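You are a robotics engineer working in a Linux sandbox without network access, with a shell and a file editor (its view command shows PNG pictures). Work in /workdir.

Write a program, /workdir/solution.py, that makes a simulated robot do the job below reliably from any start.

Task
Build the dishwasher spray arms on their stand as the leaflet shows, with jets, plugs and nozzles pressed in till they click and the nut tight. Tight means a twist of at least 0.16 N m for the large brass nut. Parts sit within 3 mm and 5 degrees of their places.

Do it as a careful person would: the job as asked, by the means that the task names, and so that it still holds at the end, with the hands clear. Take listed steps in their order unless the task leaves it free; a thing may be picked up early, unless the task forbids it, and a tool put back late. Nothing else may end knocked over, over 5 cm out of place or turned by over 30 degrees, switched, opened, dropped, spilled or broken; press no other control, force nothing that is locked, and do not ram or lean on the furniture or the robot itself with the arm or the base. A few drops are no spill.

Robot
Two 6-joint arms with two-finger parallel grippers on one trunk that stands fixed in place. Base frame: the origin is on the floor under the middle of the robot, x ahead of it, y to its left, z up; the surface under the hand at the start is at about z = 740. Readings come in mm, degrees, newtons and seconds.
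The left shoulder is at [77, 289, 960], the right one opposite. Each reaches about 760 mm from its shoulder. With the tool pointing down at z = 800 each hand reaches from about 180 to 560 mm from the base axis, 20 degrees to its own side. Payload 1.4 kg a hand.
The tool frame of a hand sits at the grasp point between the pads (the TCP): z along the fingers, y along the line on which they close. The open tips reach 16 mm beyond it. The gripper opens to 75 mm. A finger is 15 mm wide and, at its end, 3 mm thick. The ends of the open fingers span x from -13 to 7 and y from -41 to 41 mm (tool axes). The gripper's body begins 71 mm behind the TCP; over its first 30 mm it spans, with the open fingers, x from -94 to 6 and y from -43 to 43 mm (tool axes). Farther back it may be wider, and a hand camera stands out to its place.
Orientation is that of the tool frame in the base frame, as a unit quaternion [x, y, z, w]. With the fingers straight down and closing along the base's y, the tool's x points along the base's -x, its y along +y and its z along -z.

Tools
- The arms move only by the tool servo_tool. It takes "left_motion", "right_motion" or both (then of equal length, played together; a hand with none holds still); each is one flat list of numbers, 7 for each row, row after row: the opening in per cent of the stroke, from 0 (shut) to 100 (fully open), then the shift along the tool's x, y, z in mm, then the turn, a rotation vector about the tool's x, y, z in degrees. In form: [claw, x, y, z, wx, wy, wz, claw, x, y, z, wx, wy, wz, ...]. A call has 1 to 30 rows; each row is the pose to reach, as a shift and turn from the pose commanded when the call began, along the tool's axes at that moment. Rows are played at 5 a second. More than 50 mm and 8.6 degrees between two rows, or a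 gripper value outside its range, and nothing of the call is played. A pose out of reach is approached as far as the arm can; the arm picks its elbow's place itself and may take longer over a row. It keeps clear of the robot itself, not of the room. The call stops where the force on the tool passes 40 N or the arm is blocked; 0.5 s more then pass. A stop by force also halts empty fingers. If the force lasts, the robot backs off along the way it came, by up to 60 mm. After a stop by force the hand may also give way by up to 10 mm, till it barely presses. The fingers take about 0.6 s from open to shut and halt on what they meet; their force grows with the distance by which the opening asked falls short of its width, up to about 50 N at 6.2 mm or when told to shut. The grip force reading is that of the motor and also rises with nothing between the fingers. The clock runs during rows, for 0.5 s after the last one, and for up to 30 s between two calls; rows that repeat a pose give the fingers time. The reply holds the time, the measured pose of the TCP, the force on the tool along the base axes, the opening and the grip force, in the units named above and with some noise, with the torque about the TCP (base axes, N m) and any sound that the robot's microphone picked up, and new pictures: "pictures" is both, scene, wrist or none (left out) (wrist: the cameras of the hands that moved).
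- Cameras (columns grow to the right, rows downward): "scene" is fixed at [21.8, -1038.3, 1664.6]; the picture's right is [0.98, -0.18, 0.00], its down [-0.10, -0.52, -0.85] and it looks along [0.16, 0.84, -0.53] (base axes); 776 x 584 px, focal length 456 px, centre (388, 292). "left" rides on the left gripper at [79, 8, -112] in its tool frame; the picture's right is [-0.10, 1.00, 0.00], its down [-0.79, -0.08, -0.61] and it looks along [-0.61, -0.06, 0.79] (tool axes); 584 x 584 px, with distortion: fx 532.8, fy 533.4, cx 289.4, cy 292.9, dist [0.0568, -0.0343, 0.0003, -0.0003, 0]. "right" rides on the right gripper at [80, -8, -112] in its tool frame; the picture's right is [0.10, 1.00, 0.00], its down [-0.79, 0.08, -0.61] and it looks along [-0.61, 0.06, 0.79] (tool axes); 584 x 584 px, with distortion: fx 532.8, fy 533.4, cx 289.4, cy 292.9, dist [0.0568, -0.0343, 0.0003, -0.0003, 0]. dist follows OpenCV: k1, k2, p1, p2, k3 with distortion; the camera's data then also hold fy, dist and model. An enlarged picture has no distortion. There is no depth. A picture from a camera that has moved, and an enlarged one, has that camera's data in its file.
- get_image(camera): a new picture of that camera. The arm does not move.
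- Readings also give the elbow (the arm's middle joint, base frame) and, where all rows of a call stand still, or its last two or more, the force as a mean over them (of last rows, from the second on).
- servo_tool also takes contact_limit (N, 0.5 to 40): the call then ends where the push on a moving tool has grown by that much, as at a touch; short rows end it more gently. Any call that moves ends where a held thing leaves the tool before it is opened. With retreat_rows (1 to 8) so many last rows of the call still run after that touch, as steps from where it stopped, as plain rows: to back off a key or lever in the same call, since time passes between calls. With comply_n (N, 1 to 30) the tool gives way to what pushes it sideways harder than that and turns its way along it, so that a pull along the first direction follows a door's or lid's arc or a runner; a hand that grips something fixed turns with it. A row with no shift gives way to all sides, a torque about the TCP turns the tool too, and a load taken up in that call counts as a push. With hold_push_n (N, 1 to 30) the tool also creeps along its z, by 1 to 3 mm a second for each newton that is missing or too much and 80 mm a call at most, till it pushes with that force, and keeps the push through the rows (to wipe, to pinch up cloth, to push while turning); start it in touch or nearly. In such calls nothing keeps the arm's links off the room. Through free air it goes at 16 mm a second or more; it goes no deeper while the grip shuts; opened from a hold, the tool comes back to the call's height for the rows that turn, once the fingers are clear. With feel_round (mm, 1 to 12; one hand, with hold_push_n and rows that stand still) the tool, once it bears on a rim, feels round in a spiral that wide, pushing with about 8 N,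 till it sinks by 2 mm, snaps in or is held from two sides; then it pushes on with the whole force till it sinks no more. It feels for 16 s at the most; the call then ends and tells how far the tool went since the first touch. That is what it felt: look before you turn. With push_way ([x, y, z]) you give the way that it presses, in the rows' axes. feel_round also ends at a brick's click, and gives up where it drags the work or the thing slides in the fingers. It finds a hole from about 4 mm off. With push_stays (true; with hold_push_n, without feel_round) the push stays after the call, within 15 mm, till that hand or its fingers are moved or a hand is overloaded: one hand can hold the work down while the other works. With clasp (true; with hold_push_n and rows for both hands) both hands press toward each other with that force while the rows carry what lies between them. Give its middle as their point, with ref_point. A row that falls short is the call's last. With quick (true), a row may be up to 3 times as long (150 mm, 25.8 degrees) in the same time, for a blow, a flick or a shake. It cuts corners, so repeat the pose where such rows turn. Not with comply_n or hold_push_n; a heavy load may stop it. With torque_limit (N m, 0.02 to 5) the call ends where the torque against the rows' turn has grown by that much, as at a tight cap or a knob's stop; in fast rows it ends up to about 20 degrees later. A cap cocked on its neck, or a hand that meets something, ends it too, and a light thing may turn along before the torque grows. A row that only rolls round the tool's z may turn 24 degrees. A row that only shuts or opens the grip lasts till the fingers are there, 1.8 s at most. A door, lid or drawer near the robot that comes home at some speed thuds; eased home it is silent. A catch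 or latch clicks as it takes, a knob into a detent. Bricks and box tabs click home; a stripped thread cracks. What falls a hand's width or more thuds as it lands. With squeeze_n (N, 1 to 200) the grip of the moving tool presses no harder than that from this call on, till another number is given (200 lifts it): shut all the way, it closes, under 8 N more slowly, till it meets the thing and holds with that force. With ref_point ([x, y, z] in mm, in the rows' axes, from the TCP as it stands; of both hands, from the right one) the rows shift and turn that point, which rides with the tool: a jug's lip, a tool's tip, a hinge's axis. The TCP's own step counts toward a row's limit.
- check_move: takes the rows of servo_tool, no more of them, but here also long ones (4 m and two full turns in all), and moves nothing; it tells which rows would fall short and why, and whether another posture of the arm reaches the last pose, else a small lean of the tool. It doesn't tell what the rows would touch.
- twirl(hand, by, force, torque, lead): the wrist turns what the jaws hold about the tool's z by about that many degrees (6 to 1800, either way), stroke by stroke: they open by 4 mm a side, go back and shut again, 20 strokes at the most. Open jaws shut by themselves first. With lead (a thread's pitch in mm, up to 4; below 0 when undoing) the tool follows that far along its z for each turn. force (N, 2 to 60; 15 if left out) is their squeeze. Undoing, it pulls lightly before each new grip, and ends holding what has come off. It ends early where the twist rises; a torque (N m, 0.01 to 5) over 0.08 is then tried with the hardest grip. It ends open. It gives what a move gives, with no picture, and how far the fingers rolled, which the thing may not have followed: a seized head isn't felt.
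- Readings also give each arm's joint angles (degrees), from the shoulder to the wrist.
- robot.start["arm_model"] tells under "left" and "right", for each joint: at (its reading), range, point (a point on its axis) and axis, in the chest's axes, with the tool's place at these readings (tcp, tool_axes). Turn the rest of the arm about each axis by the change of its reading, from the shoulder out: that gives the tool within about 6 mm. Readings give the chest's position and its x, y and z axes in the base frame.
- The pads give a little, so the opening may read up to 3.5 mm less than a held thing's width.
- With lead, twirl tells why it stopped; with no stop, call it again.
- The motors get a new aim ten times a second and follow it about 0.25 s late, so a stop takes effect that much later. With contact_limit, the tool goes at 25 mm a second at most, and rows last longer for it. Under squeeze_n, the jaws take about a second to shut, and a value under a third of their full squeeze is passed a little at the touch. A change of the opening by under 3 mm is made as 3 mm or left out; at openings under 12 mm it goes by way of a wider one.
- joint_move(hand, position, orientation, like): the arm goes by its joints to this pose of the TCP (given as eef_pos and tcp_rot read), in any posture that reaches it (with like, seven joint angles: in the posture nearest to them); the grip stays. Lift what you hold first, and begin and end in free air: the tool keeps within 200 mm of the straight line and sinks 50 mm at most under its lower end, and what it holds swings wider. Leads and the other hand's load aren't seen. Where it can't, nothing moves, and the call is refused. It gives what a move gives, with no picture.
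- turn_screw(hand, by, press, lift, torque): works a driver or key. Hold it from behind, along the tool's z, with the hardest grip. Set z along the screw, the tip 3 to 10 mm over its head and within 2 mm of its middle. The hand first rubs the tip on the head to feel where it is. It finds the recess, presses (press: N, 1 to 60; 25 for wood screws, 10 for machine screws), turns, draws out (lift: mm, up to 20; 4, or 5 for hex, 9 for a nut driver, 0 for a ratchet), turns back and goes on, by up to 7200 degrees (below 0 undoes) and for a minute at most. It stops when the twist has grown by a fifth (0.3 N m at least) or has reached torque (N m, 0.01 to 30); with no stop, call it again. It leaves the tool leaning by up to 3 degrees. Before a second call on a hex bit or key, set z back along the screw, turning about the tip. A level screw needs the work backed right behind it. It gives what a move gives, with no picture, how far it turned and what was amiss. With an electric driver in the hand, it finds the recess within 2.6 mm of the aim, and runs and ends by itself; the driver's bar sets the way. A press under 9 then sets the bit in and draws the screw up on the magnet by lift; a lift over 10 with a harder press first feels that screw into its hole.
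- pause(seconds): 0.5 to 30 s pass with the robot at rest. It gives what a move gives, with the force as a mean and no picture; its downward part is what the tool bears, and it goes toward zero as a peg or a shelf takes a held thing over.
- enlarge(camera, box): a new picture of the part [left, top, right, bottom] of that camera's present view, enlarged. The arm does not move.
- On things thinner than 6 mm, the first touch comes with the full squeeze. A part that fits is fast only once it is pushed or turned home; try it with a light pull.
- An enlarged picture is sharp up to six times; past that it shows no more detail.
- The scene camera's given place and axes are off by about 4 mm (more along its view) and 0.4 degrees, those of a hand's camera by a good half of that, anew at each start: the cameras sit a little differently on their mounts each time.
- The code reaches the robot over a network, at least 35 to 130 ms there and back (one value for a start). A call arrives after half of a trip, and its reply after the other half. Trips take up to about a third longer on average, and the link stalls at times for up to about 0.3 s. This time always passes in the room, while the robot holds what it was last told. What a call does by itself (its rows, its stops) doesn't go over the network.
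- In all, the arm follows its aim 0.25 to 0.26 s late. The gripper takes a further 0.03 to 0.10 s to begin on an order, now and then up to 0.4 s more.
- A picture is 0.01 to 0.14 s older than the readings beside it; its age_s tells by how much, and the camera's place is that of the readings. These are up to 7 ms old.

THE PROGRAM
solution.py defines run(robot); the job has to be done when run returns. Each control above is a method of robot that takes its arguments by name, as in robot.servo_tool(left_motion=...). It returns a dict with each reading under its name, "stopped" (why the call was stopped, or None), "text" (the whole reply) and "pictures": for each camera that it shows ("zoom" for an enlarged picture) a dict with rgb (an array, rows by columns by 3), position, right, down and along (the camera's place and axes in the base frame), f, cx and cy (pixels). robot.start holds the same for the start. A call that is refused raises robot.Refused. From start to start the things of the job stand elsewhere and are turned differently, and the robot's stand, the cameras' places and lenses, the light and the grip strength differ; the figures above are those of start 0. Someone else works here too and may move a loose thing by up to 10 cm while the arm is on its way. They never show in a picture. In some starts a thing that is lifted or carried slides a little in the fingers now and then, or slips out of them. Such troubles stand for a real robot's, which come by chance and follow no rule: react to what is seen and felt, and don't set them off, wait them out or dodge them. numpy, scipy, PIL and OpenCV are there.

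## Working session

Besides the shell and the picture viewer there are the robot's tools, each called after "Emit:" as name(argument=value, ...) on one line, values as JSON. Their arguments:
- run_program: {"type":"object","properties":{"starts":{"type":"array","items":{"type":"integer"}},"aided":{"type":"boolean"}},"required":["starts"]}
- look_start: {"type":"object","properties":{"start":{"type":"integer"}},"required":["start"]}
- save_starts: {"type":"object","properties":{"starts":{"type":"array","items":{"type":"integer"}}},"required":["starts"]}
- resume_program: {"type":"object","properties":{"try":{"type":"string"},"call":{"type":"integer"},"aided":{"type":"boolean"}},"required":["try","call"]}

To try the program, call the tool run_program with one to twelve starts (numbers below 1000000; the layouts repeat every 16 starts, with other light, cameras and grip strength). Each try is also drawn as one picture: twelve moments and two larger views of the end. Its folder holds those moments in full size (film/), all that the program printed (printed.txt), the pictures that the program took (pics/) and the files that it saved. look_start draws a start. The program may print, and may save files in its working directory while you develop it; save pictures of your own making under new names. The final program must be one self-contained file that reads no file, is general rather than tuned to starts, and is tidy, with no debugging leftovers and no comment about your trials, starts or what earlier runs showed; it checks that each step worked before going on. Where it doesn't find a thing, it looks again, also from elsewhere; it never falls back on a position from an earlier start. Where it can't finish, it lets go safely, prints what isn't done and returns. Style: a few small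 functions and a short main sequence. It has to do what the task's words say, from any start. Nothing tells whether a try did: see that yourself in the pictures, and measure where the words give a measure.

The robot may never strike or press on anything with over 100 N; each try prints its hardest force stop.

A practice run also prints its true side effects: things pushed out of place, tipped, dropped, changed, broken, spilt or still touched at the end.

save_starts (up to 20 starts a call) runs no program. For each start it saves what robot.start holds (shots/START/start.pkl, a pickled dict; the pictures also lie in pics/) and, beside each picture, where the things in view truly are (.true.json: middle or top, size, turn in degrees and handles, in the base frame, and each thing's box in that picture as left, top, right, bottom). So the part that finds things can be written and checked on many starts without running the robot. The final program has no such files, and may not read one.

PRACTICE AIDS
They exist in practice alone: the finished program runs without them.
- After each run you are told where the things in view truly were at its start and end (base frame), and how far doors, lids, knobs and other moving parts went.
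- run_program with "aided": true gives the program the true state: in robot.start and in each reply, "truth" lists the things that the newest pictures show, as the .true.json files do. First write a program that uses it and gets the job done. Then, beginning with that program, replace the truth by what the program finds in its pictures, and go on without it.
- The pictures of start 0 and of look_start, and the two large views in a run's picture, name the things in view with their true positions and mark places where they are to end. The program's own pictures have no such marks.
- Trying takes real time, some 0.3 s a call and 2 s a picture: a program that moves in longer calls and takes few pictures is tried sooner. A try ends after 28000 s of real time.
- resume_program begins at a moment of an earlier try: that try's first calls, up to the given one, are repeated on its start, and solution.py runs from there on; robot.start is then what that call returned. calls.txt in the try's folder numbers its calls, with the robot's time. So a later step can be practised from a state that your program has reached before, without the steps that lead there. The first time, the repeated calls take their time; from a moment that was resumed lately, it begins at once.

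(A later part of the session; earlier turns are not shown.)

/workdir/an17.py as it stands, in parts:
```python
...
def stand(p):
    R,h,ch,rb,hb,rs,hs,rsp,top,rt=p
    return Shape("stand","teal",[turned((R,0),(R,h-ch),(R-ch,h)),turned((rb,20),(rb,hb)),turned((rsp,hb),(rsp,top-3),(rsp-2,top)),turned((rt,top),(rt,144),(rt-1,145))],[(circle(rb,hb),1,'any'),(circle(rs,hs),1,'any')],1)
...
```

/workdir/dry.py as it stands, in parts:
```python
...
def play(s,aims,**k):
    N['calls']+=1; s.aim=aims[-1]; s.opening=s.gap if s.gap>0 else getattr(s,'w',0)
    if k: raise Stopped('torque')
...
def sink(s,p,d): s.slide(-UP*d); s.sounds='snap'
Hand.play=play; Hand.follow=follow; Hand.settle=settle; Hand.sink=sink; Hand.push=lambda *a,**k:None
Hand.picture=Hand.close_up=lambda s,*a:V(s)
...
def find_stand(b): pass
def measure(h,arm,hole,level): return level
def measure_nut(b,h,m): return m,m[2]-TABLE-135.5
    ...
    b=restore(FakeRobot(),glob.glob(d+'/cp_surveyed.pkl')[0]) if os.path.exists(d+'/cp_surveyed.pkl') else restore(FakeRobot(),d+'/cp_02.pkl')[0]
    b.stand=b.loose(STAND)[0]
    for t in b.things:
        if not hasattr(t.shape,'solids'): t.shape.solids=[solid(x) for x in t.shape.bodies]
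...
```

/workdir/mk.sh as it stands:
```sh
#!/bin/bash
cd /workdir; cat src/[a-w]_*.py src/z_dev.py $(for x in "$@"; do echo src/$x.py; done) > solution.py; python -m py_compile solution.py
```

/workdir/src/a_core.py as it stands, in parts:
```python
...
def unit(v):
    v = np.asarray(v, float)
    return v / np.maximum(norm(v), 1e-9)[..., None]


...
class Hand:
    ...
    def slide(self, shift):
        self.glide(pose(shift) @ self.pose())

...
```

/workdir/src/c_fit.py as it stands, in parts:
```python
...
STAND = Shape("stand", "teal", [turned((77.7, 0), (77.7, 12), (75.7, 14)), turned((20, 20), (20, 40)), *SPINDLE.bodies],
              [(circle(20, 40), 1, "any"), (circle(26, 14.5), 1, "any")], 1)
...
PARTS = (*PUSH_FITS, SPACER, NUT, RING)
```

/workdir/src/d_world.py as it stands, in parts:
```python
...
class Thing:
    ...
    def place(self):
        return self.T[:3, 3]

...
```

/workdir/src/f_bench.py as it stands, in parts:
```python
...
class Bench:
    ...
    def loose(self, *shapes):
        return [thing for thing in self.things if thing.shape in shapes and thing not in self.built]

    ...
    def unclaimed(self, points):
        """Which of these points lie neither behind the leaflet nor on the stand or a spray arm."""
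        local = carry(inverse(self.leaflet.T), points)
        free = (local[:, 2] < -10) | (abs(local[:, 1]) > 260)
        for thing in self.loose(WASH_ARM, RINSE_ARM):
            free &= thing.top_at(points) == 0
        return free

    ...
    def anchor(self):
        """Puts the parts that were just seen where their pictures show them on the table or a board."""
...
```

```bash
cd /workdir; python - <<'E'
s=open('dry.py').read()
s=s.replace("def measure(h,arm,hole,level): return level","def measure(h,arm,hole,level,sp): return level")
s=s.replace("    b.stand=b.loose(STAND)[0]\n","    b.stand=b.loose(STAND)[0]; b.home=b.stand.place.copy(); b.anchor()\n    for t in b.loose(*PARTS):\n        t.badly_held=False\n        if not b.unclaimed(t.place[None])[0]: b.things.remove(t)\n")
s=s.replace("Hand.push=lambda *a,**k:None","Hand.push=lambda s,p,f,t=0,**k:s.slide(unit(f)*t) if t else None")
s=s.replace("s.opening=s.gap if s.gap>0 else getattr(s,'w',0)","s.opening=s.gap if s.gap>0 else getattr(s,'w',13)")
open('dry.py','w').write(s)
E
(timeout 550 python dry.py '036_start4[0-3],038_start5[01]' > /tmp/d1.txt 2>&1 &) ; timeout 550 python dry.py '036_start4[4-7],038_start4[89]' > /tmp/d2.txt 2>&1; sleep 20; cut -c1-420 /tmp/d1.txt /tmp/d2.txt
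```

```text
036_start40 {'pick': 27, 'calls': 519, 'swing': 14, 'stage': 9} 34s 
     | L1.7 | L1.3 | L1.7 | L1.8 | ~~~L3.8 | L0.8>L2.2 | L0.8>L1.8 | ~~~L1.3>L1.8 | L0.6 | ~~~L0.7 | R0.0>L0.9 | L0.9 | L1.9 | R0.6>L1.9 | ~~R0.3>L1.3 | R0.5>L1.8 | ~~ | R1.0>L1.6 | R0.2>L1.1 |  | ~ | 
036_start41 {'pick': 23, 'calls': 434, 'swing': 11, 'stage': 5} 42s 
     | R0.9 | R0.1 | ~L0.8 | L1.3 | ~L1.7 | L2.4 | L0.2>R1.1 | ~~L0.3>L1.2 | L0.4 | ~~L0.7 | R0.0 | R0.1 | R1.2 | R0.5>R1.3 | ~~R0.4>R1.1 | R0.4>R1.2 | ~~ | R1.0 | R0.3 |  | ~ | 
036_start42 {'pick': 23, 'calls': 331, 'stage': 7, 'swing': 9} 35s 
     | R1.7 | L0.1 | L1.9 | L2.2>L1.2 | L1.7>L1.1 | ~~L0.2>L0.8 | L0.1>L1.0 | L0.8>R1.2 | ~L0.4 | ~~L1.1 | L0.1 | L0.2 | L1.4 | ~R1.5 | R0.3>R1.8 | ~R0.9>R1.2 | ~~ | the upper ring  FAIL none white ring
036_start43 {'pick': 21, 'calls': 396, 'swing': 10, 'stage': 3} 34s 
     | R1.7 | R0.1 | ~L0.9 | L1.1 | ~L1.3 | L1.6 | L2.5 | ~L0.2>L1.3 | ~L0.5 | ~~L0.8>L0.7 | R0.3 | L0.3 | R1.6 | R2.8 | ~R1.2 | R1.5>R1.8 | ~~ | R1.3 | R0.3 |  | ~ | 
038_start50 {'pick': 22, 'calls': 332, 'swing': 11, 'stage': 5} 24s 
     | R1.6 | L0.4 | L1.1 | L1.5 | ~~L1.7 | L0.3>L1.1 | L0.3>L1.6 | ~~L0.1>L1.7 | L0.5 | ~~L1.2 | R0.7 | L1.2 | R1.5 | ~R1.4 | R3.0>R1.9 | ~~R1.1>R2.0 | ~~ | R1.6 | the nut  FAIL none brass nut
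038_start51 {'pick': 27, 'calls': 502, 'stage': 9, 'swing': 12} 42s 
     | L1.6 | L0.1 | L1.6 | L1.7 | L0.4>L1.1 | ~~L0.2>L0.9 | L1.7>L0.9 | L0.3>L1.2 | ~L0.6 | ~~L0.2>L0.6 | R0.2>L1.8 | L0.1 | ~L1.5 | ~~R0.6>L1.5 | R2.3>L1.4 | ~R0.3>L1.4 | ~~ | L1.2 | L1.2 |  | ~ | 
036_start44 {'pick': 27, 'calls': 462, 'swing': 10, 'stage': 9} 52s 
     | R1.6 | R0.0 | ~R0.9 | L0.2>R0.9 | L1.0>R1.2 | ~~L0.6>L1.4 | L0.3>L1.2 | L0.2>L1.6 | L0.5 | ~~L0.8>L0.7 | R1.7>R0.0 | R0.2 | R1.4 | R1.9 | ~~R0.3>R1.1 | R0.3>R1.1 | ~~ | R1.1 | R0.3 |  | ~ | 
036_start45 {'pick': 20, 'calls': 290, 'swing': 6, 'stage': 5} 32s 
     | R1.7 | L0.1 | L1.0 | L1.1 | L1.9 | ~~L0.9 | L0.9>L1.0 | L0.4>R1.2 | ~L0.5 | ~~R0.1>L0.6 | R0.2 | L0.2 | R1.6 | ~R0.4>R1.3 | R0.3>R1.7 | nozzle 4  FAIL none yellow nozzle
036_start46 {'pick': 26, 'calls': 442, 'stage': 8, 'swing': 6} 46s 
     | L1.5 | L0.0 | L0.8 | L1.8 | L0.2>L0.9 | L2.3>L1.1 | L1.4>L1.6 | ~~L0.4>L0.9 | L1.6 | ~L0.8>R0.7 | L0.0 | L0.2 | R1.7 | R0.2>L1.2 | ~R0.3>R1.2 | R0.5>R1.5 | ~ | R1.3 | R0.6 |  | ~ | 
036_start47 {'pick': 25, 'calls': 452, 'swing': 11, 'stage': 7} 44s 
     | R1.6 | R0.0 | L1.7 | ~~L1.6 | L0.3>R1.0 | L0.3>L1.3 | ~~R0.9>L1.0 | L0.4>L1.3 | L0.4 | ~~L0.5 | R0.0 | L0.5 | R1.8 | ~R0.3>R1.1 | R0.5>R1.2 | ~R0.3>R1.2 | ~~ | R1.0 | R0.4 |  | ~ | 
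038_start48 {'pick': 24, 'calls': 432, 'swing': 12, 'stage': 6} 39s 
     | R1.4 | R0.0 | ~L1.2 | L1.5 | ~~L1.5 | L0.8>L1.1 | L0.2>R0.9 | ~~L0.4>L1.5 | L0.5 | ~~L1.3 | R0.0 | R0.2 | R1.8 | R0.6>R1.3 | ~~R0.3>R1.1 | R0.2>R1.1 | ~~ | R1.1 | R0.3 |  | ~ | 
038_start49 {'pick': 25, 'calls': 507, 'stage': 7, 'swing': 12} 19s 
     | L1.6 | L0.5 | L1.2 | L1.8 | L0.7>L1.4 | ~~L1.4>L1.1 | L1.6>R1.3 | L0.3>L1.2 | L0.7 | ~~L1.0>L0.7 | R1.1 | L0.3 | ~R1.6 | ~~R1.6 | R0.9>L1.5 | ~~R0.3>L1.3 | ~~ | R2.0 | R1.3 |  | ~ | 
```

```bash
cd /workdir; ./mk.sh x0 x2
```

```text
(no output)
```

Emit:
run_program(starts=[56,57,58,59,60,61,62,63,64,65,66,67], aided=true)

```text
start 56: the program ran to its end; ended at 577 s after 321 calls; force stops 0; side effects: none; picture: runs/040_start56/film.png
truly, at the start (base frame, mm): spray arm stand middle [657.0, 105.0, 812.0], turned 7.0 degrees; white bearing ring middle [414.0, -171.0, 745.0], turned 74.0 degrees; steel wash arm middle [486.0, 49.0, 765.0], turned -95.0 degrees; orange spacer middle [431.0, -284.0, 755.0], turned -159.0 degrees; green rinse arm middle [424.0, 55.0, 762.0], turned -95.0 degrees; white bearing ring middle [592.0, -305.0, 753.0], turned -103.0 degrees; blue wash jet middle [627.0, 404.0, 756.0], turned -152.0 degrees; blue wash jet middle [513.0, 411.0, 756.0], turned -21.0 degrees; blue wash jet middle [683.0, 379.0, 748.0], turned -7.0 degrees; red end plug middle [479.0, 261.0, 758.0], turned -36.0 degrees; yellow rinse nozzle middle [527.0, -371.0, 747.0], turned -146.0 degrees; yellow rinse nozzle middle [481.0, -367.0, 747.0], turned -136.0 degrees; yellow rinse nozzle middle [437.0, -233.0, 747.0], turned -43.0 degrees; large brass nut middle [511.0, -265.0, 755.0], turned -169.0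 degrees; rinse nozzle board middle [593.0, -235.0, 750.0], turned -95.0 degrees; wash jet board middle [569.0, 330.0, 750.0], turned -89.0 degrees
truly, at the end (base frame, mm): spray arm stand middle [657.0, 105.0, 812.0], turned 7.0 degrees; white bearing ring middle [656.0, 105.0, 785.0], turned 120.0 degrees; steel wash arm middle [657.0, 105.0, 802.0], turned -1.0 degrees; orange spacer middle [431.0, -284.0, 755.0], turned -159.0 degrees; green rinse arm middle [424.0, 55.0, 762.0], turned -95.0 degrees; white bearing ring middle [592.0, -305.0, 753.0], turned -103.0 degrees; blue wash jet middle [731.0, 103.0, 813.0], turned -92.0 degrees; blue wash jet middle [551.0, 107.0, 806.0], turned -86.0 degrees; blue wash jet middle [583.0, 106.0, 807.0], turned 44.0 degrees; blue wash jet middle [763.0, 102.0, 814.0], turned -119.0 degrees; red end plug middle [479.0, 261.0, 758.0], turned -36.0 degrees; red end plug middle [577.0, 257.0, 758.0], turned 90.0 degrees; yellow rinse nozzle middle [527.0, -371.0, 747.0], turned -146.0 degrees; yellow rinse nozzle middle [481.0, -367.0, 747.0], turned -136.0 degrees; yellow rinse nozzle middle [620.0, -204.0, 755.0], turned -117.0 degrees; large brass nut middle [511.0, -265.0, 755.0], turned -169.0 degrees
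Trouble: the steel wash arm is not where it was.
Trouble: the steel wash arm is not where it was.
Trouble: the steel wash arm is not where it was.
Trouble: the place of the blue jet is out of reach.
Trouble: the place of the blue jet is out of reach.
Trouble: the place of the blue jet is out of reach.
Trouble: the place of the blue jet is out of reach.
Trouble: the place of the blue jet is out of reach.
Trouble: the place of the blue jet is out of reach.
Trouble: the place of the blue jet is out of reach.

start 57: the program ran to its end; ended at 1292 s after 864 calls; force stops 0; side effects: sa nozzle0 is still touched; picture: runs/040_start57/film.png
truly, at the start (base frame, mm): spray arm stand middle [527.0, -66.0, 812.0], turned -86.0 degrees; white bearing ring middle [428.0, -466.0, 749.0], turned -16.0 degrees; steel wash arm middle [386.0, -63.0, 765.0], turned -85.0 degrees; orange spacer middle [502.0, -481.0, 755.0], turned -64.0 degrees; green rinse arm middle [313.0, -26.0, 762.0], turned -87.0 degrees; white bearing ring middle [324.0, -316.0, 745.0], turned -153.0 degrees; blue wash jet middle [440.0, 284.0, 756.0], turned -114.0 degrees; blue wash jet middle [527.0, 213.0, 756.0], turned -31.0 degrees; blue wash jet middle [511.0, 161.0, 756.0], turned -9.0 degrees; blue wash jet middle [480.0, 326.0, 756.0], turned -86.0 degrees; blue wash jet middle [481.0, 142.0, 756.0], turned -1.0 degrees; blue wash jet middle [399.0, 339.0, 748.0], turned 121.0 degrees; red end plug middle [571.0, 303.0, 758.0], turned -11.0 degrees; red end plug middle [385.0, 206.0, 750.0], turned -144.0 degrees; yellow rinse nozzle middle [433.0, -339.0, 755.0], turned -14.0 degrees; yellow rinse nozzle middle [500.0, -437.0, 755.0], turned 112.0 degrees
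truly, at the end (base frame, mm): spray arm stand middle [527.0, -66.0, 812.0], turned -86.0 degrees; white bearing ring middle [527.0, -66.0, 785.0], turned 150.0 degrees; steel wash arm middle [528.0, -66.0, 801.0], turned -55.0 degrees; orange spacer middle [527.0, -66.0, 827.0], turned 20.0 degrees; green rinse arm middle [528.0, -66.0, 851.0], turned 85.0 degrees; white bearing ring middle [324.0, -316.0, 745.0], turned -153.0 degrees; blue wash jet middle [504.0, -32.0, 810.0], turned 173.0 degrees; blue wash jet middle [570.0, -127.0, 810.0], turned -177.0 degrees; blue wash jet middle [467.0, 21.0, 810.0], turned -150.0 degrees; blue wash jet middle [486.0, -5.0, 810.0], turned -145.0 degrees; blue wash jet middle [588.0, -153.0, 810.0], turned -160.0 degrees; blue wash jet middle [552.0, -101.0, 811.0], turned -100.0 degrees; red end plug middle [450.0, 46.0, 809.0], turned 156.0 degrees; red end plug middle [385.0, 205.0, 750.0], turned -146.0 degrees; yellow rinse nozzle middle [516.0, -186.0, 869.0], turned -8.0 degrees; yellow rinse nozzle middle [467.0, -394.0, 755.0], turned 126.0 degrees
Trouble: a blue jet does not click in.
Trouble: a red plug does not click in.
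Trouble: no place was found for the red plug.
Trouble: no place was found for the red plug.
Trouble: no place was found for the red plug.
Trouble: no place was found for the red plug.
Trouble: the orange spacer is not where it was.
Trouble: a yellow nozzle does not click in.
Trouble: a yellow nozzle does not click in.
Trouble: the yellow nozzle cannot be brought over its hole.

start 58: the program ran to its end; ended at 1675 s after 1095 calls; force stops 0; side effects: sa nozzle0 is still touched; picture: runs/040_start58/film.png
truly, at the start (base frame, mm): spray arm stand middle [531.0, 53.0, 812.0], turned -77.0 degrees; white bearing ring middle [517.0, -326.0, 745.0], turned 110.0 degrees; steel wash arm middle [386.0, 82.0, 765.0], turned -84.0 degrees; orange spacer middle [327.0, -223.0, 755.0], turned -102.0 degrees; green rinse arm middle [324.0, 75.0, 762.0], turned -84.0 degrees; white bearing ring middle [357.0, -323.0, 745.0], turned -37.0 degrees; blue wash jet middle [411.0, 459.0, 756.0], turned 174.0 degrees; blue wash jet middle [361.0, 473.0, 748.0], turned -76.0 degrees; blue wash jet middle [492.0, 372.0, 756.0], turned 152.0 degrees; blue wash jet middle [549.0, 412.0, 756.0], turned -84.0 degrees; blue wash jet middle [511.0, 452.0, 756.0], turned -127.0 degrees; red end plug middle [427.0, 378.0, 758.0], turned 85.0 degrees; red end plug middle [392.0, 299.0, 758.0], turned -133.0 degrees; yellow rinse nozzle middle [403.0, -136.0, 755.0], turned -69.0 degrees; yellow rinse nozzle middle [383.0, -196.0, 755.0], turned -89.0 degrees; yellow rinse nozzle middle [581.0, -290.0, 747.0], turned 56.0 degrees
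truly, at the end (base frame, mm): spray arm stand middle [531.0, 53.0, 812.0], turned -77.0 degrees; white bearing ring middle [517.0, -326.0, 745.0], turned 110.0 degrees; steel wash arm middle [531.0, 54.0, 801.0], turned -11.0 degrees; orange spacer middle [531.0, 53.0, 827.0], turned -63.0 degrees; green rinse arm middle [411.0, -81.0, 762.0], turned -134.0 degrees; white bearing ring middle [531.0, 53.0, 785.0], turned 109.0 degrees; blue wash jet middle [604.0, 40.0, 810.0], turned -177.0 degrees; blue wash jet middle [635.0, 34.0, 809.0], turned 136.0 degrees; blue wash jet middle [458.0, 67.0, 810.0], turned -24.0 degrees; blue wash jet middle [490.0, 62.0, 809.0], turned 32.0 degrees; red end plug middle [397.0, 79.0, 809.0], turned -161.0 degrees; red end plug middle [665.0, 29.0, 809.0], turned -92.0 degrees; yellow rinse nozzle middle [556.0, -63.0, 884.0], turned 123.0 degrees; yellow rinse nozzle middle [383.0, -196.0, 755.0], turned -89.0 degrees; yellow rinse nozzle middle [581.0, -290.0, 747.0], turned 56.0 degrees; yellow rinse nozzle middle [458.0, -43.0, 766.0], turned 58.0 degrees
Trouble: the blue jet cannot be brought over its hole.
Trouble: the blue jet cannot be brought over its hole.
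Trouble: the blue jet cannot be brought over its hole.
Trouble: the blue jet cannot be brought over its hole.
Trouble: the blue jet cannot be brought over its hole.
Trouble: a blue jet does not click in.
Trouble: a yellow nozzle does not click in.
Trouble: the yellow nozzle cannot be brought over its hole.
Trouble: the green rinse arm is not where it was.
Trouble: the green rinse arm is not where it was.

start 59: the program ran to its end; ended at 873 s after 613 calls; force stops 0; side effects: sa wash is still touched; sa jet5 is still touched; picture: runs/040_start59/film.png
truly, at the start (base frame, mm): spray arm stand middle [474.0, -70.0, 812.0], turned -97.0 degrees; white bearing ring middle [268.0, -350.0, 745.0], turned -128.0 degrees; steel wash arm middle [338.0, -60.0, 765.0], turned -90.0 degrees; orange spacer middle [431.0, -347.0, 763.0], turned -111.0 degrees; green rinse arm middle [254.0, -31.0, 759.0], turned -95.0 degrees; white bearing ring middle [269.0, -458.0, 745.0], turned -169.0 degrees; blue wash jet middle [440.0, 370.0, 748.0], turned -79.0 degrees; blue wash jet middle [504.0, 195.0, 756.0], turned -158.0 degrees; blue wash jet middle [333.0, 319.0, 756.0], turned -76.0 degrees; blue wash jet middle [439.0, 283.0, 756.0], turned -160.0 degrees; blue wash jet middle [259.0, 265.0, 748.0], turned 41.0 degrees; red end plug middle [500.0, 306.0, 758.0], turned 96.0 degrees; red end plug middle [555.0, 161.0, 750.0], turned -133.0 degrees; yellow rinse nozzle middle [511.0, -408.0, 755.0], turned 41.0 degrees; yellow rinse nozzle middle [429.0, -499.0, 747.0], turned 34.0 degrees; yellow rinse nozzle middle [467.0, -470.0, 747.0], turned 28.0 degrees
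truly, at the end (base frame, mm): spray arm stand middle [473.0, -67.0, 812.0], turned -95.0 degrees; white bearing ring middle [268.0, -350.0, 745.0], turned -128.0 degrees; steel wash arm middle [473.0, -66.0, 801.0], turned -178.0 degrees; orange spacer middle [431.0, -347.0, 763.0], turned -111.0 degrees; green rinse arm middle [237.0, -34.0, 748.0], turned -89.0 degrees; blue wash jet middle [439.0, 369.0, 748.0], turned -79.0 degrees; blue wash jet middle [246.0, -203.0, 750.0], turned 42.0 degrees; blue wash jet middle [338.0, -237.0, 748.0], turned 23.0 degrees; blue wash jet middle [337.0, 324.0, 756.0], turned -87.0 degrees; blue wash jet middle [439.0, 290.0, 756.0], turned -178.0 degrees; blue wash jet middle [486.0, -92.0, 811.0], turned 108.0 degrees; red end plug middle [503.0, 309.0, 758.0], turned 93.0 degrees; red end plug middle [555.0, 161.0, 750.0], turned -133.0 degrees; yellow rinse nozzle middle [512.0, -406.0, 755.0], turned 47.0 degrees; yellow rinse nozzle middle [429.0, -499.0, 747.0], turned 34.0 degrees; yellow rinse nozzle middle [467.0, -470.0, 747.0], turned 28.0 degrees
Trouble: the blue jet cannot be brought over its hole.
Trouble: the blue jet cannot be brought over its hole.
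Trouble: the blue jet cannot be brought over its hole.
Trouble: the blue jet cannot be brought over its hole.
Trouble: the blue jet cannot be brought over its hole.
Trouble: the left arm was stopped in row 1 (left hand): the held thing left the tool; the commanded pose is now the measured one.
Trouble: the left arm cannot reach that far.
Trouble: the blue jet is not where it was.
Trouble: the steel wash arm was not seen on the stand.
Trouble: the blue jet is not where it was.

start 60: the program ran to its end; ended at 1585 s after 1023 calls; force stops 0; side effects: sa nozzle1 is still touched; picture: runs/040_start60/film.png
truly, at the start (base frame, mm): spray arm stand middle [528.0, -74.0, 812.0], turned -21.0 degrees; white bearing ring middle [496.0, -222.0, 753.0], turned -156.0 degrees; steel wash arm middle [391.0, -29.0, 765.0], turned -90.0 degrees; orange spacer middle [595.0, -244.0, 753.0], turned -85.0 degrees; green rinse arm middle [328.0, -29.0, 762.0], turned -90.0 degrees; white bearing ring middle [321.0, -337.0, 745.0], turned -147.0 degrees; blue wash jet middle [408.0, 408.0, 748.0], turned -87.0 degrees; blue wash jet middle [452.0, 280.0, 756.0], turned -79.0 degrees; blue wash jet middle [466.0, 351.0, 756.0], turned -51.0 degrees; red end plug middle [564.0, 416.0, 750.0], turned 84.0 degrees; yellow rinse nozzle middle [344.0, -288.0, 747.0], turned -80.0 degrees; yellow rinse nozzle middle [459.0, -424.0, 747.0], turned -84.0 degrees; yellow rinse nozzle middle [377.0, -433.0, 747.0], turned 154.0 degrees; yellow rinse nozzle middle [334.0, -241.0, 747.0], turned -139.0 degrees; large brass nut middle [423.0, -273.0, 755.0], turned 110.0 degrees; arm rest board middle [361.0, -29.0, 747.0], turned -90.0 degrees
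truly, at the end (base frame, mm): spray arm stand middle [528.0, -74.0, 812.0], turned -21.0 degrees; white bearing ring middle [496.0, -222.0, 753.0], turned -156.0 degrees; steel wash arm middle [529.0, -74.0, 801.0], turned 172.0 degrees; orange spacer middle [529.0, -74.0, 827.0], turned -137.0 degrees; green rinse arm middle [529.0, -74.0, 850.0], turned -153.0 degrees; blue wash jet middle [602.0, -84.0, 810.0], turned -99.0 degrees; blue wash jet middle [456.0, -64.0, 810.0], turned -85.0 degrees; blue wash jet middle [487.0, -68.0, 810.0], turned -91.0 degrees; blue wash jet middle [634.0, -88.0, 810.0], turned 127.0 degrees; blue wash jet middle [424.0, -60.0, 810.0], turned -99.0 degrees; blue wash jet middle [571.0, -80.0, 811.0], turned 16.0 degrees; red end plug middle [509.0, 100.0, 751.0], turned 70.0 degrees; red end plug middle [664.0, -92.0, 809.0], turned -115.0 degrees; yellow rinse nozzle middle [344.0, -288.0, 747.0], turned -80.0 degrees; yellow rinse nozzle middle [410.0, -98.0, 886.0], turned -26.0 degrees; yellow rinse nozzle middle [377.0, -433.0, 747.0], turned 154.0 degrees
Trouble: a red plug does not click in.
Trouble: a red plug does not click in.
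Trouble: a red plug does not click in.
Trouble: a red plug does not click in.
Trouble: a red plug does not click in.
Trouble: the fingers missed the orange spacer.
Trouble: a yellow nozzle does not click in.
Trouble: a yellow nozzle does not click in.
Trouble: a yellow nozzle does not click in.
Trouble: a yellow nozzle does not click in.

start 61: the program ran to its end; ended at 828 s after 519 calls; force stops 0; side effects: sa plug1 is still touched; picture: runs/040_start61/film.png
truly, at the start (base frame, mm): spray arm stand middle [515.0, 49.0, 812.0], turned -97.0 degrees; white bearing ring middle [527.0, -425.0, 745.0], turned 48.0 degrees; steel wash arm middle [388.0, -10.0, 765.0], turned -90.0 degrees; orange spacer middle [310.0, -418.0, 755.0], turned 74.0 degrees; green rinse arm middle [325.0, -10.0, 762.0], turned -90.0 degrees; white bearing ring middle [438.0, -295.0, 753.0], turned 36.0 degrees; blue wash jet middle [431.0, 338.0, 756.0], turned 141.0 degrees; blue wash jet middle [545.0, 399.0, 748.0], turned 86.0 degrees; blue wash jet middle [361.0, 310.0, 748.0], turned 69.0 degrees; blue wash jet middle [450.0, 192.0, 756.0], turned -85.0 degrees; blue wash jet middle [389.0, 358.0, 756.0], turned -43.0 degrees; blue wash jet middle [584.0, 216.0, 750.0], turned -9.0 degrees; red end plug middle [499.0, 360.0, 758.0], turned -1.0 degrees; red end plug middle [334.0, 193.0, 750.0], turned 12.0 degrees; yellow rinse nozzle middle [335.0, -356.0, 747.0], turned -63.0 degrees; yellow rinse nozzle middle [509.0, -210.0, 755.0], turned -167.0 degrees
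truly, at the end (base frame, mm): spray arm stand middle [515.0, 49.0, 812.0], turned -97.0 degrees; white bearing ring middle [527.0, -425.0, 745.0], turned 48.0 degrees; steel wash arm middle [515.0, 50.0, 802.0], turned 172.0 degrees; orange spacer middle [310.0, -418.0, 755.0], turned 74.0 degrees; green rinse arm middle [324.0, -10.0, 762.0], turned -90.0 degrees; blue wash jet middle [442.0, 60.0, 808.0], turned -137.0 degrees; blue wash jet middle [410.0, 65.0, 807.0], turned 22.0 degrees; blue wash jet middle [473.0, 56.0, 809.0], turned -23.0 degrees; red end plug middle [387.0, 69.0, 930.0], turned -161.0 degrees; yellow rinse nozzle middle [335.0, -356.0, 747.0], turned -63.0 degrees; yellow rinse nozzle middle [309.0, -239.0, 747.0], turned 33.0 degrees; yellow rinse nozzle middle [369.0, -435.0, 747.0], turned -46.0 degrees; large brass nut middle [334.0, -300.0, 747.0], turned -84.0 degrees; arm rest board middle [357.0, -10.0, 747.0], turned -90.0 degrees; wash jet board middle [471.0, 280.0, 750.0], turned -90.0 degrees; spray arm leaflet middle [735.0, 73.0, 873.0], turned -93.0 degrees
Trouble: a red plug does not click in.
Trouble: no place was found for the red plug.
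Trouble: no place was found for the red plug.
Trouble: no place was found for the red plug.
Trouble: no place was found for the red plug.
Trouble: a red plug does not click in.
Trouble: no place was found for the red plug.
Trouble: no place was found for the red plug.
Trouble: no place was found for the red plug.
Trouble: no place was found for the red plug.

start 62: the program ran to its end; ended at 599 s after 368 calls; force stops 0; side effects: none; picture: runs/040_start62/film.png
truly, at the start (base frame, mm): spray arm stand middle [486.0, 95.0, 812.0], turned 163.0 degrees; white bearing ring middle [277.0, -364.0, 745.0], turned -8.0 degrees; steel wash arm middle [348.0, 44.0, 765.0], turned -88.0 degrees; orange spacer middle [261.0, -174.0, 755.0], turned -138.0 degrees; green rinse arm middle [285.0, 42.0, 762.0], turned -88.0 degrees; white bearing ring middle [409.0, -160.0, 753.0], turned -45.0 degrees; blue wash jet middle [284.0, 316.0, 748.0], turned 150.0 degrees; blue wash jet middle [481.0, 435.0, 756.0], turned -82.0 degrees; blue wash jet middle [370.0, 324.0, 756.0], turned -57.0 degrees; blue wash jet middle [426.0, 337.0, 756.0], turned -22.0 degrees; blue wash jet middle [337.0, 390.0, 756.0], turned -51.0 degrees; blue wash jet middle [334.0, 245.0, 756.0], turned 79.0 degrees; red end plug middle [409.0, 411.0, 758.0], turned 99.0 degrees; yellow rinse nozzle middle [297.0, -304.0, 747.0], turned -26.0 degrees; yellow rinse nozzle middle [528.0, -340.0, 747.0], turned -98.0 degrees; yellow rinse nozzle middle [377.0, -216.0, 755.0], turned 30.0 degrees
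truly, at the end (base frame, mm): spray arm stand middle [486.0, 95.0, 812.0], turned 163.0 degrees; white bearing ring middle [277.0, -364.0, 745.0], turned -8.0 degrees; steel wash arm middle [486.0, 95.0, 801.0], turned -51.0 degrees; orange spacer middle [261.0, -174.0, 755.0], turned -138.0 degrees; green rinse arm middle [285.0, 42.0, 762.0], turned -88.0 degrees; white bearing ring middle [486.0, 95.0, 785.0], turned -104.0 degrees; blue wash jet middle [284.0, 316.0, 748.0], turned 150.0 degrees; blue wash jet middle [419.0, 177.0, 810.0], turned -143.0 degrees; blue wash jet middle [370.0, 324.0, 756.0], turned -57.0 degrees; blue wash jet middle [426.0, 337.0, 756.0], turned -22.0 degrees; blue wash jet middle [440.0, 152.0, 811.0], turned -127.0 degrees; blue wash jet middle [339.0, -96.0, 756.0], turned -102.0 degrees; red end plug middle [537.0, 358.0, 750.0], turned -124.0 degrees; yellow rinse nozzle middle [297.0, -304.0, 747.0], turned -26.0 degrees; yellow rinse nozzle middle [528.0, -340.0, 747.0], turned -98.0 degrees; yellow rinse nozzle middle [377.0, -216.0, 755.0], turned 30.0 degrees
Trouble: the fingers missed the blue jet.
Trouble: the fingers missed the blue jet.
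Trouble: the fingers missed the blue jet.
Trouble: the fingers missed the blue jet.
Trouble: the fingers missed the blue jet.
Trouble: the fingers missed the blue jet.
Trouble: the fingers missed the blue jet.
Trouble: the fingers missed the blue jet.
Trouble: the fingers missed the blue jet.
Trouble: the fingers missed the blue jet.

start 63: the program ran to its end; ended at 1757 s after 1064 calls; force stops 0; side effects: sa nozzle0 is still touched; picture: runs/040_start63/film.png
truly, at the start (base frame, mm): spray arm stand middle [518.0, -52.0, 812.0], turned -98.0 degrees; white bearing ring middle [333.0, -333.0, 745.0], turned 179.0 degrees; steel wash arm middle [388.0, 2.0, 765.0], turned -88.0 degrees; orange spacer middle [427.0, -430.0, 755.0], turned 133.0 degrees; green rinse arm middle [325.0, -1.0, 762.0], turned -88.0 degrees; white bearing ring middle [534.0, -448.0, 745.0], turned -89.0 degrees; blue wash jet middle [486.0, 352.0, 756.0], turned 74.0 degrees; blue wash jet middle [490.0, 212.0, 756.0], turned 123.0 degrees; blue wash jet middle [576.0, 395.0, 748.0], turned -92.0 degrees; red end plug middle [528.0, 382.0, 758.0], turned -116.0 degrees; red end plug middle [447.0, 377.0, 758.0], turned -86.0 degrees; yellow rinse nozzle middle [571.0, -305.0, 755.0], turned 163.0 degrees; yellow rinse nozzle middle [427.0, -262.0, 755.0], turned 138.0 degrees; yellow rinse nozzle middle [490.0, -366.0, 755.0], turned 146.0 degrees; yellow rinse nozzle middle [373.0, -426.0, 747.0], turned 114.0 degrees; large brass nut middle [307.0, -207.0, 747.0], turned 89.0 degrees
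truly, at the end (base frame, mm): spray arm stand middle [518.0, -52.0, 812.0], turned -98.0 degrees; white bearing ring middle [333.0, -333.0, 745.0], turned 179.0 degrees; steel wash arm middle [518.0, -51.0, 801.0], turned -10.0 degrees; orange spacer middle [518.0, -51.0, 827.0], turned -131.0 degrees; green rinse arm middle [518.0, -51.0, 850.0], turned -120.0 degrees; white bearing ring middle [518.0, -52.0, 785.0], turned 28.0 degrees; blue wash jet middle [414.0, -34.0, 809.0], turned 48.0 degrees; blue wash jet middle [623.0, -69.0, 809.0], turned 138.0 degrees; blue wash jet middle [477.0, -44.0, 809.0], turned 142.0 degrees; blue wash jet middle [560.0, -58.0, 810.0], turned -141.0 degrees; blue wash jet middle [445.0, -39.0, 810.0], turned 19.0 degrees; blue wash jet middle [591.0, -63.0, 810.0], turned -129.0 degrees; red end plug middle [384.0, -29.0, 809.0], turned -98.0 degrees; red end plug middle [652.0, -74.0, 809.0], turned 113.0 degrees; yellow rinse nozzle middle [458.0, -154.0, 867.0], turned 47.0 degrees; yellow rinse nozzle middle [488.0, -103.0, 857.0], turned 99.0 degrees
Trouble: the blue jet is not where it was.
Trouble: the yellow nozzle is not held properly.
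Trouble: a yellow nozzle does not click in.
Trouble: a yellow nozzle does not click in.
Trouble: a yellow nozzle does not click in.
Trouble: a yellow nozzle does not click in.
Trouble: a yellow nozzle does not click in.
Trouble: a yellow nozzle does not click in.

start 64: the program ran to its end; ended at 1054 s after 589 calls; force stops 0; side effects: sa jet1 on the floor; sa plug1 is still touched; picture: runs/040_start64/film.png
truly, at the start (base frame, mm): spray arm stand middle [532.0, -80.0, 812.0], turned 69.0 degrees; white bearing ring middle [462.0, -483.0, 745.0], turned -6.0 degrees; steel wash arm middle [388.0, -60.0, 765.0], turned -90.0 degrees; orange spacer middle [407.0, -417.0, 763.0], turned 139.0 degrees; green rinse arm middle [325.0, -60.0, 762.0], turned -90.0 degrees; white bearing ring middle [596.0, -492.0, 745.0], turned -46.0 degrees; blue wash jet middle [600.0, 256.0, 748.0], turned 111.0 degrees; blue wash jet middle [468.0, 311.0, 756.0], turned -156.0 degrees; blue wash jet middle [502.0, 267.0, 756.0], turned -151.0 degrees; blue wash jet middle [401.0, 307.0, 756.0], turned -170.0 degrees; blue wash jet middle [368.0, 296.0, 748.0], turned -42.0 degrees; blue wash jet middle [566.0, 290.0, 756.0], turned -176.0 degrees; red end plug middle [433.0, 153.0, 758.0], turned -26.0 degrees; red end plug middle [332.0, 195.0, 750.0], turned 69.0 degrees; yellow rinse nozzle middle [335.0, -339.0, 747.0], turned 101.0 degrees; yellow rinse nozzle middle [359.0, -438.0, 747.0], turned 58.0 degrees
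truly, at the end (base frame, mm): spray arm stand middle [532.0, -80.0, 812.0], turned 69.0 degrees; white bearing ring middle [532.0, -80.0, 785.0], turned 43.0 degrees; steel wash arm middle [533.0, -80.0, 801.0], turned -57.0 degrees; orange spacer middle [407.0, -417.0, 763.0], turned 139.0 degrees; green rinse arm middle [325.0, -60.0, 762.0], turned -90.0 degrees; white bearing ring middle [596.0, -492.0, 745.0], turned -46.0 degrees; blue wash jet middle [573.0, -142.0, 810.0], turned 5.0 degrees; blue wash jet middle [493.0, -18.0, 810.0], turned -51.0 degrees; blue wash jet middle [476.0, 9.0, 810.0], turned -172.0 degrees; blue wash jet middle [590.0, -169.0, 810.0], turned -156.0 degrees; blue wash jet middle [510.0, -45.0, 809.0], turned 118.0 degrees; red end plug middle [606.0, -194.0, 809.0], turned -15.0 degrees; red end plug middle [398.0, -36.0, 929.0], turned 101.0 degrees; yellow rinse nozzle middle [335.0, -339.0, 747.0], turned 101.0 degrees; yellow rinse nozzle middle [359.0, -438.0, 747.0], turned 58.0 degrees; yellow rinse nozzle middle [562.0, -270.0, 755.0], turned -163.0 degrees
Trouble: the blue jet is not where it was.
Trouble: the steel wash arm is not where it was.
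Trouble: the steel wash arm is not where it was.
Trouble: the steel wash arm is not where it was.
Trouble: the steel wash arm is not where it was.
Trouble: the steel wash arm is not where it was.
Trouble: a red plug does not click in.
Trouble: no place was found for the red plug.
Trouble: no place was found for the red plug.
Trouble: no place was found for the red plug.

start 65: the program ran to its end; ended at 253 s after 150 calls; force stops 0; side effects: none; picture: runs/040_start65/film.png
truly, at the start (base frame, mm): spray arm stand middle [594.0, 60.0, 812.0], turned -97.0 degrees; white bearing ring middle [518.0, -261.0, 753.0], turned -9.0 degrees; steel wash arm middle [443.0, -1.0, 765.0], turned -97.0 degrees; orange spacer middle [459.0, -322.0, 763.0], turned 72.0 degrees; green rinse arm middle [381.0, 7.0, 762.0], turned -97.0 degrees; white bearing ring middle [378.0, -243.0, 745.0], turned 173.0 degrees; blue wash jet middle [558.0, 352.0, 756.0], turned -51.0 degrees; blue wash jet middle [612.0, 371.0, 756.0], turned -157.0 degrees; blue wash jet middle [409.0, 291.0, 748.0], turned 121.0 degrees; blue wash jet middle [452.0, 356.0, 756.0], turned -33.0 degrees; blue wash jet middle [416.0, 231.0, 748.0], turned -90.0 degrees; red end plug middle [663.0, 267.0, 750.0], turned -77.0 degrees; red end plug middle [518.0, 377.0, 758.0], turned 45.0 degrees; yellow rinse nozzle middle [412.0, -419.0, 747.0], turned 120.0 degrees; yellow rinse nozzle middle [647.0, -288.0, 747.0], turned 55.0 degrees; yellow rinse nozzle middle [513.0, -355.0, 755.0], turned -167.0 degrees
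truly, at the end (base frame, mm): spray arm stand middle [594.0, 60.0, 812.0], turned -97.0 degrees; white bearing ring middle [518.0, -261.0, 753.0], turned -9.0 degrees; steel wash arm middle [443.0, -1.0, 765.0], turned -97.0 degrees; orange spacer middle [459.0, -322.0, 763.0], turned 72.0 degrees; green rinse arm middle [381.0, 7.0, 762.0], turned -97.0 degrees; white bearing ring middle [378.0, -243.0, 745.0], turned 173.0 degrees; blue wash jet middle [558.0, 352.0, 756.0], turned -51.0 degrees; blue wash jet middle [612.0, 371.0, 756.0], turned -157.0 degrees; blue wash jet middle [648.0, 173.0, 748.0], turned 134.0 degrees; blue wash jet middle [409.0, 291.0, 748.0], turned 121.0 degrees; blue wash jet middle [452.0, 356.0, 756.0], turned -33.0 degrees; blue wash jet middle [416.0, 231.0, 748.0], turned -90.0 degrees; red end plug middle [663.0, 267.0, 750.0], turned -77.0 degrees; red end plug middle [518.0, 377.0, 758.0], turned 45.0 degrees; yellow rinse nozzle middle [412.0, -419.0, 747.0], turned 120.0 degrees; yellow rinse nozzle middle [647.0, -288.0, 747.0], turned 55.0 degrees
Trouble: no place was found to look from.
Trouble: no place was found to look from.
Trouble: no place was found to look from.
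Trouble: no place was found to look from.
Trouble: no place was found to look from.

start 66: the program ran to its end; ended at 918 s after 633 calls; force stops 0; side effects: sa plug1 is still touched; picture: runs/040_start66/film.png
truly, at the start (base frame, mm): spray arm stand middle [590.0, -3.0, 812.0], turned -66.0 degrees; white bearing ring middle [524.0, -176.0, 753.0], turned -70.0 degrees; steel wash arm middle [443.0, 25.0, 765.0], turned -92.0 degrees; orange spacer middle [520.0, -244.0, 763.0], turned -179.0 degrees; green rinse arm middle [354.0, 37.0, 756.0], turned 87.0 degrees; white bearing ring middle [366.0, -206.0, 745.0], turned -31.0 degrees; blue wash jet middle [520.0, 380.0, 756.0], turned 21.0 degrees; blue wash jet middle [545.0, 425.0, 756.0], turned -7.0 degrees; blue wash jet middle [457.0, 245.0, 756.0], turned -38.0 degrees; blue wash jet middle [379.0, 316.0, 748.0], turned -125.0 degrees; blue wash jet middle [621.0, 329.0, 748.0], turned -16.0 degrees; blue wash jet middle [445.0, 389.0, 756.0], turned -23.0 degrees; red end plug middle [614.0, 265.0, 750.0], turned -73.0 degrees; red end plug middle [405.0, 382.0, 758.0], turned -2.0 degrees; yellow rinse nozzle middle [612.0, -401.0, 747.0], turned -47.0 degrees; yellow rinse nozzle middle [553.0, -364.0, 750.0], turned -101.0 degrees
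truly, at the end (base frame, mm): spray arm stand middle [583.0, -4.0, 812.0], turned -70.0 degrees; white bearing ring middle [524.0, -176.0, 753.0], turned -70.0 degrees; steel wash arm middle [583.0, -5.0, 801.0], turned -64.0 degrees; orange spacer middle [520.0, -244.0, 763.0], turned -179.0 degrees; green rinse arm middle [354.0, 37.0, 756.0], turned 87.0 degrees; white bearing ring middle [583.0, -4.0, 785.0], turned -112.0 degrees; blue wash jet middle [602.0, -43.0, 810.0], turned 126.0 degrees; blue wash jet middle [537.0, 90.0, 810.0], turned -174.0 degrees; blue wash jet middle [551.0, 62.0, 810.0], turned -168.0 degrees; blue wash jet middle [616.0, -72.0, 810.0], turned 27.0 degrees; blue wash jet middle [630.0, -100.0, 810.0], turned 54.0 degrees; blue wash jet middle [565.0, 33.0, 809.0], turned -119.0 degrees; red end plug middle [451.0, 24.0, 927.0], turned -110.0 degrees; yellow rinse nozzle middle [612.0, -401.0, 747.0], turned -47.0 degrees; yellow rinse nozzle middle [553.0, -364.0, 750.0], turned -101.0 degrees; yellow rinse nozzle middle [605.0, -257.0, 755.0], turned -60.0 degrees
Trouble: the spindle is not where it was.
Trouble: the blue jet cannot be brought over its hole.
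Trouble: the blue jet cannot be brought over its hole.
Trouble: the blue jet cannot be brought over its hole.
Trouble: the blue jet cannot be brought over its hole.
Trouble: no place was found for the red plug.
Trouble: no place was found for the red plug.
Trouble: no place was found for the red plug.
Trouble: no place was found for the red plug.
Trouble: no place was found for the red plug.

start 67: the program ran to its end; ended at 1231 s after 727 calls; force stops 0; side effects: sa nozzle1 is still touched; picture: runs/040_start67/film.png
truly, at the start (base frame, mm): spray arm stand middle [590.0, 118.0, 812.0], turned -79.0 degrees; white bearing ring middle [518.0, -59.0, 753.0], turned 151.0 degrees; steel wash arm middle [448.0, 128.0, 765.0], turned -93.0 degrees; orange spacer middle [451.0, -286.0, 753.0], turned 12.0 degrees; green rinse arm middle [385.0, 131.0, 762.0], turned -93.0 degrees; white bearing ring middle [372.0, -110.0, 745.0], turned -27.0 degrees; blue wash jet middle [501.0, 514.0, 756.0], turned 135.0 degrees; blue wash jet middle [416.0, 486.0, 748.0], turned 75.0 degrees; blue wash jet middle [567.0, 562.0, 748.0], turned -7.0 degrees; blue wash jet middle [513.0, 342.0, 756.0], turned 111.0 degrees; blue wash jet middle [494.0, 381.0, 756.0], turned 135.0 degrees; blue wash jet middle [392.0, 411.0, 748.0], turned -72.0 degrees; red end plug middle [460.0, 455.0, 761.0], turned -90.0 degrees; red end plug middle [565.0, 344.0, 759.0], turned 170.0 degrees; yellow rinse nozzle middle [372.0, -201.0, 747.0], turned -109.0 degrees; yellow rinse nozzle middle [631.0, -160.0, 747.0], turned 44.0 degrees
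truly, at the end (base frame, mm): spray arm stand middle [590.0, 118.0, 812.0], turned -79.0 degrees; white bearing ring middle [518.0, -59.0, 753.0], turned 151.0 degrees; steel wash arm middle [590.0, 118.0, 801.0], turned -105.0 degrees; orange spacer middle [590.0, 118.0, 827.0], turned 82.0 degrees; green rinse arm middle [536.0, 173.0, 764.0], turned -101.0 degrees; white bearing ring middle [591.0, 119.0, 785.0], turned -10.0 degrees; blue wash jet middle [571.0, 47.0, 809.0], turned 129.0 degrees; blue wash jet middle [563.0, 16.0, 810.0], turned 117.0 degrees; blue wash jet middle [579.0, 77.0, 810.0], turned 48.0 degrees; blue wash jet middle [610.0, 189.0, 810.0], turned -177.0 degrees; blue wash jet middle [618.0, 220.0, 809.0], turned -166.0 degrees; blue wash jet middle [601.0, 159.0, 810.0], turned -61.0 degrees; red end plug middle [555.0, -13.0, 809.0], turned -67.0 degrees; red end plug middle [626.0, 249.0, 809.0], turned -119.0 degrees; yellow rinse nozzle middle [482.0, 502.0, 755.0], turned 150.0 degrees; yellow rinse nozzle middle [484.0, 77.0, 884.0], turned 149.0 degrees
Trouble: a yellow nozzle does not click in.
Trouble: a yellow nozzle does not click in.
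Trouble: a yellow nozzle does not click in.
Trouble: the green rinse arm is not where it was.
Trouble: the green rinse arm is not where it was.
Trouble: the green rinse arm is not where it was.
Trouble: the green rinse arm is not where it was.
Trouble: the green rinse arm is not where it was.
Trouble: the green rinse arm is not where it was.
Trouble: the green rinse arm is not where it was.
```

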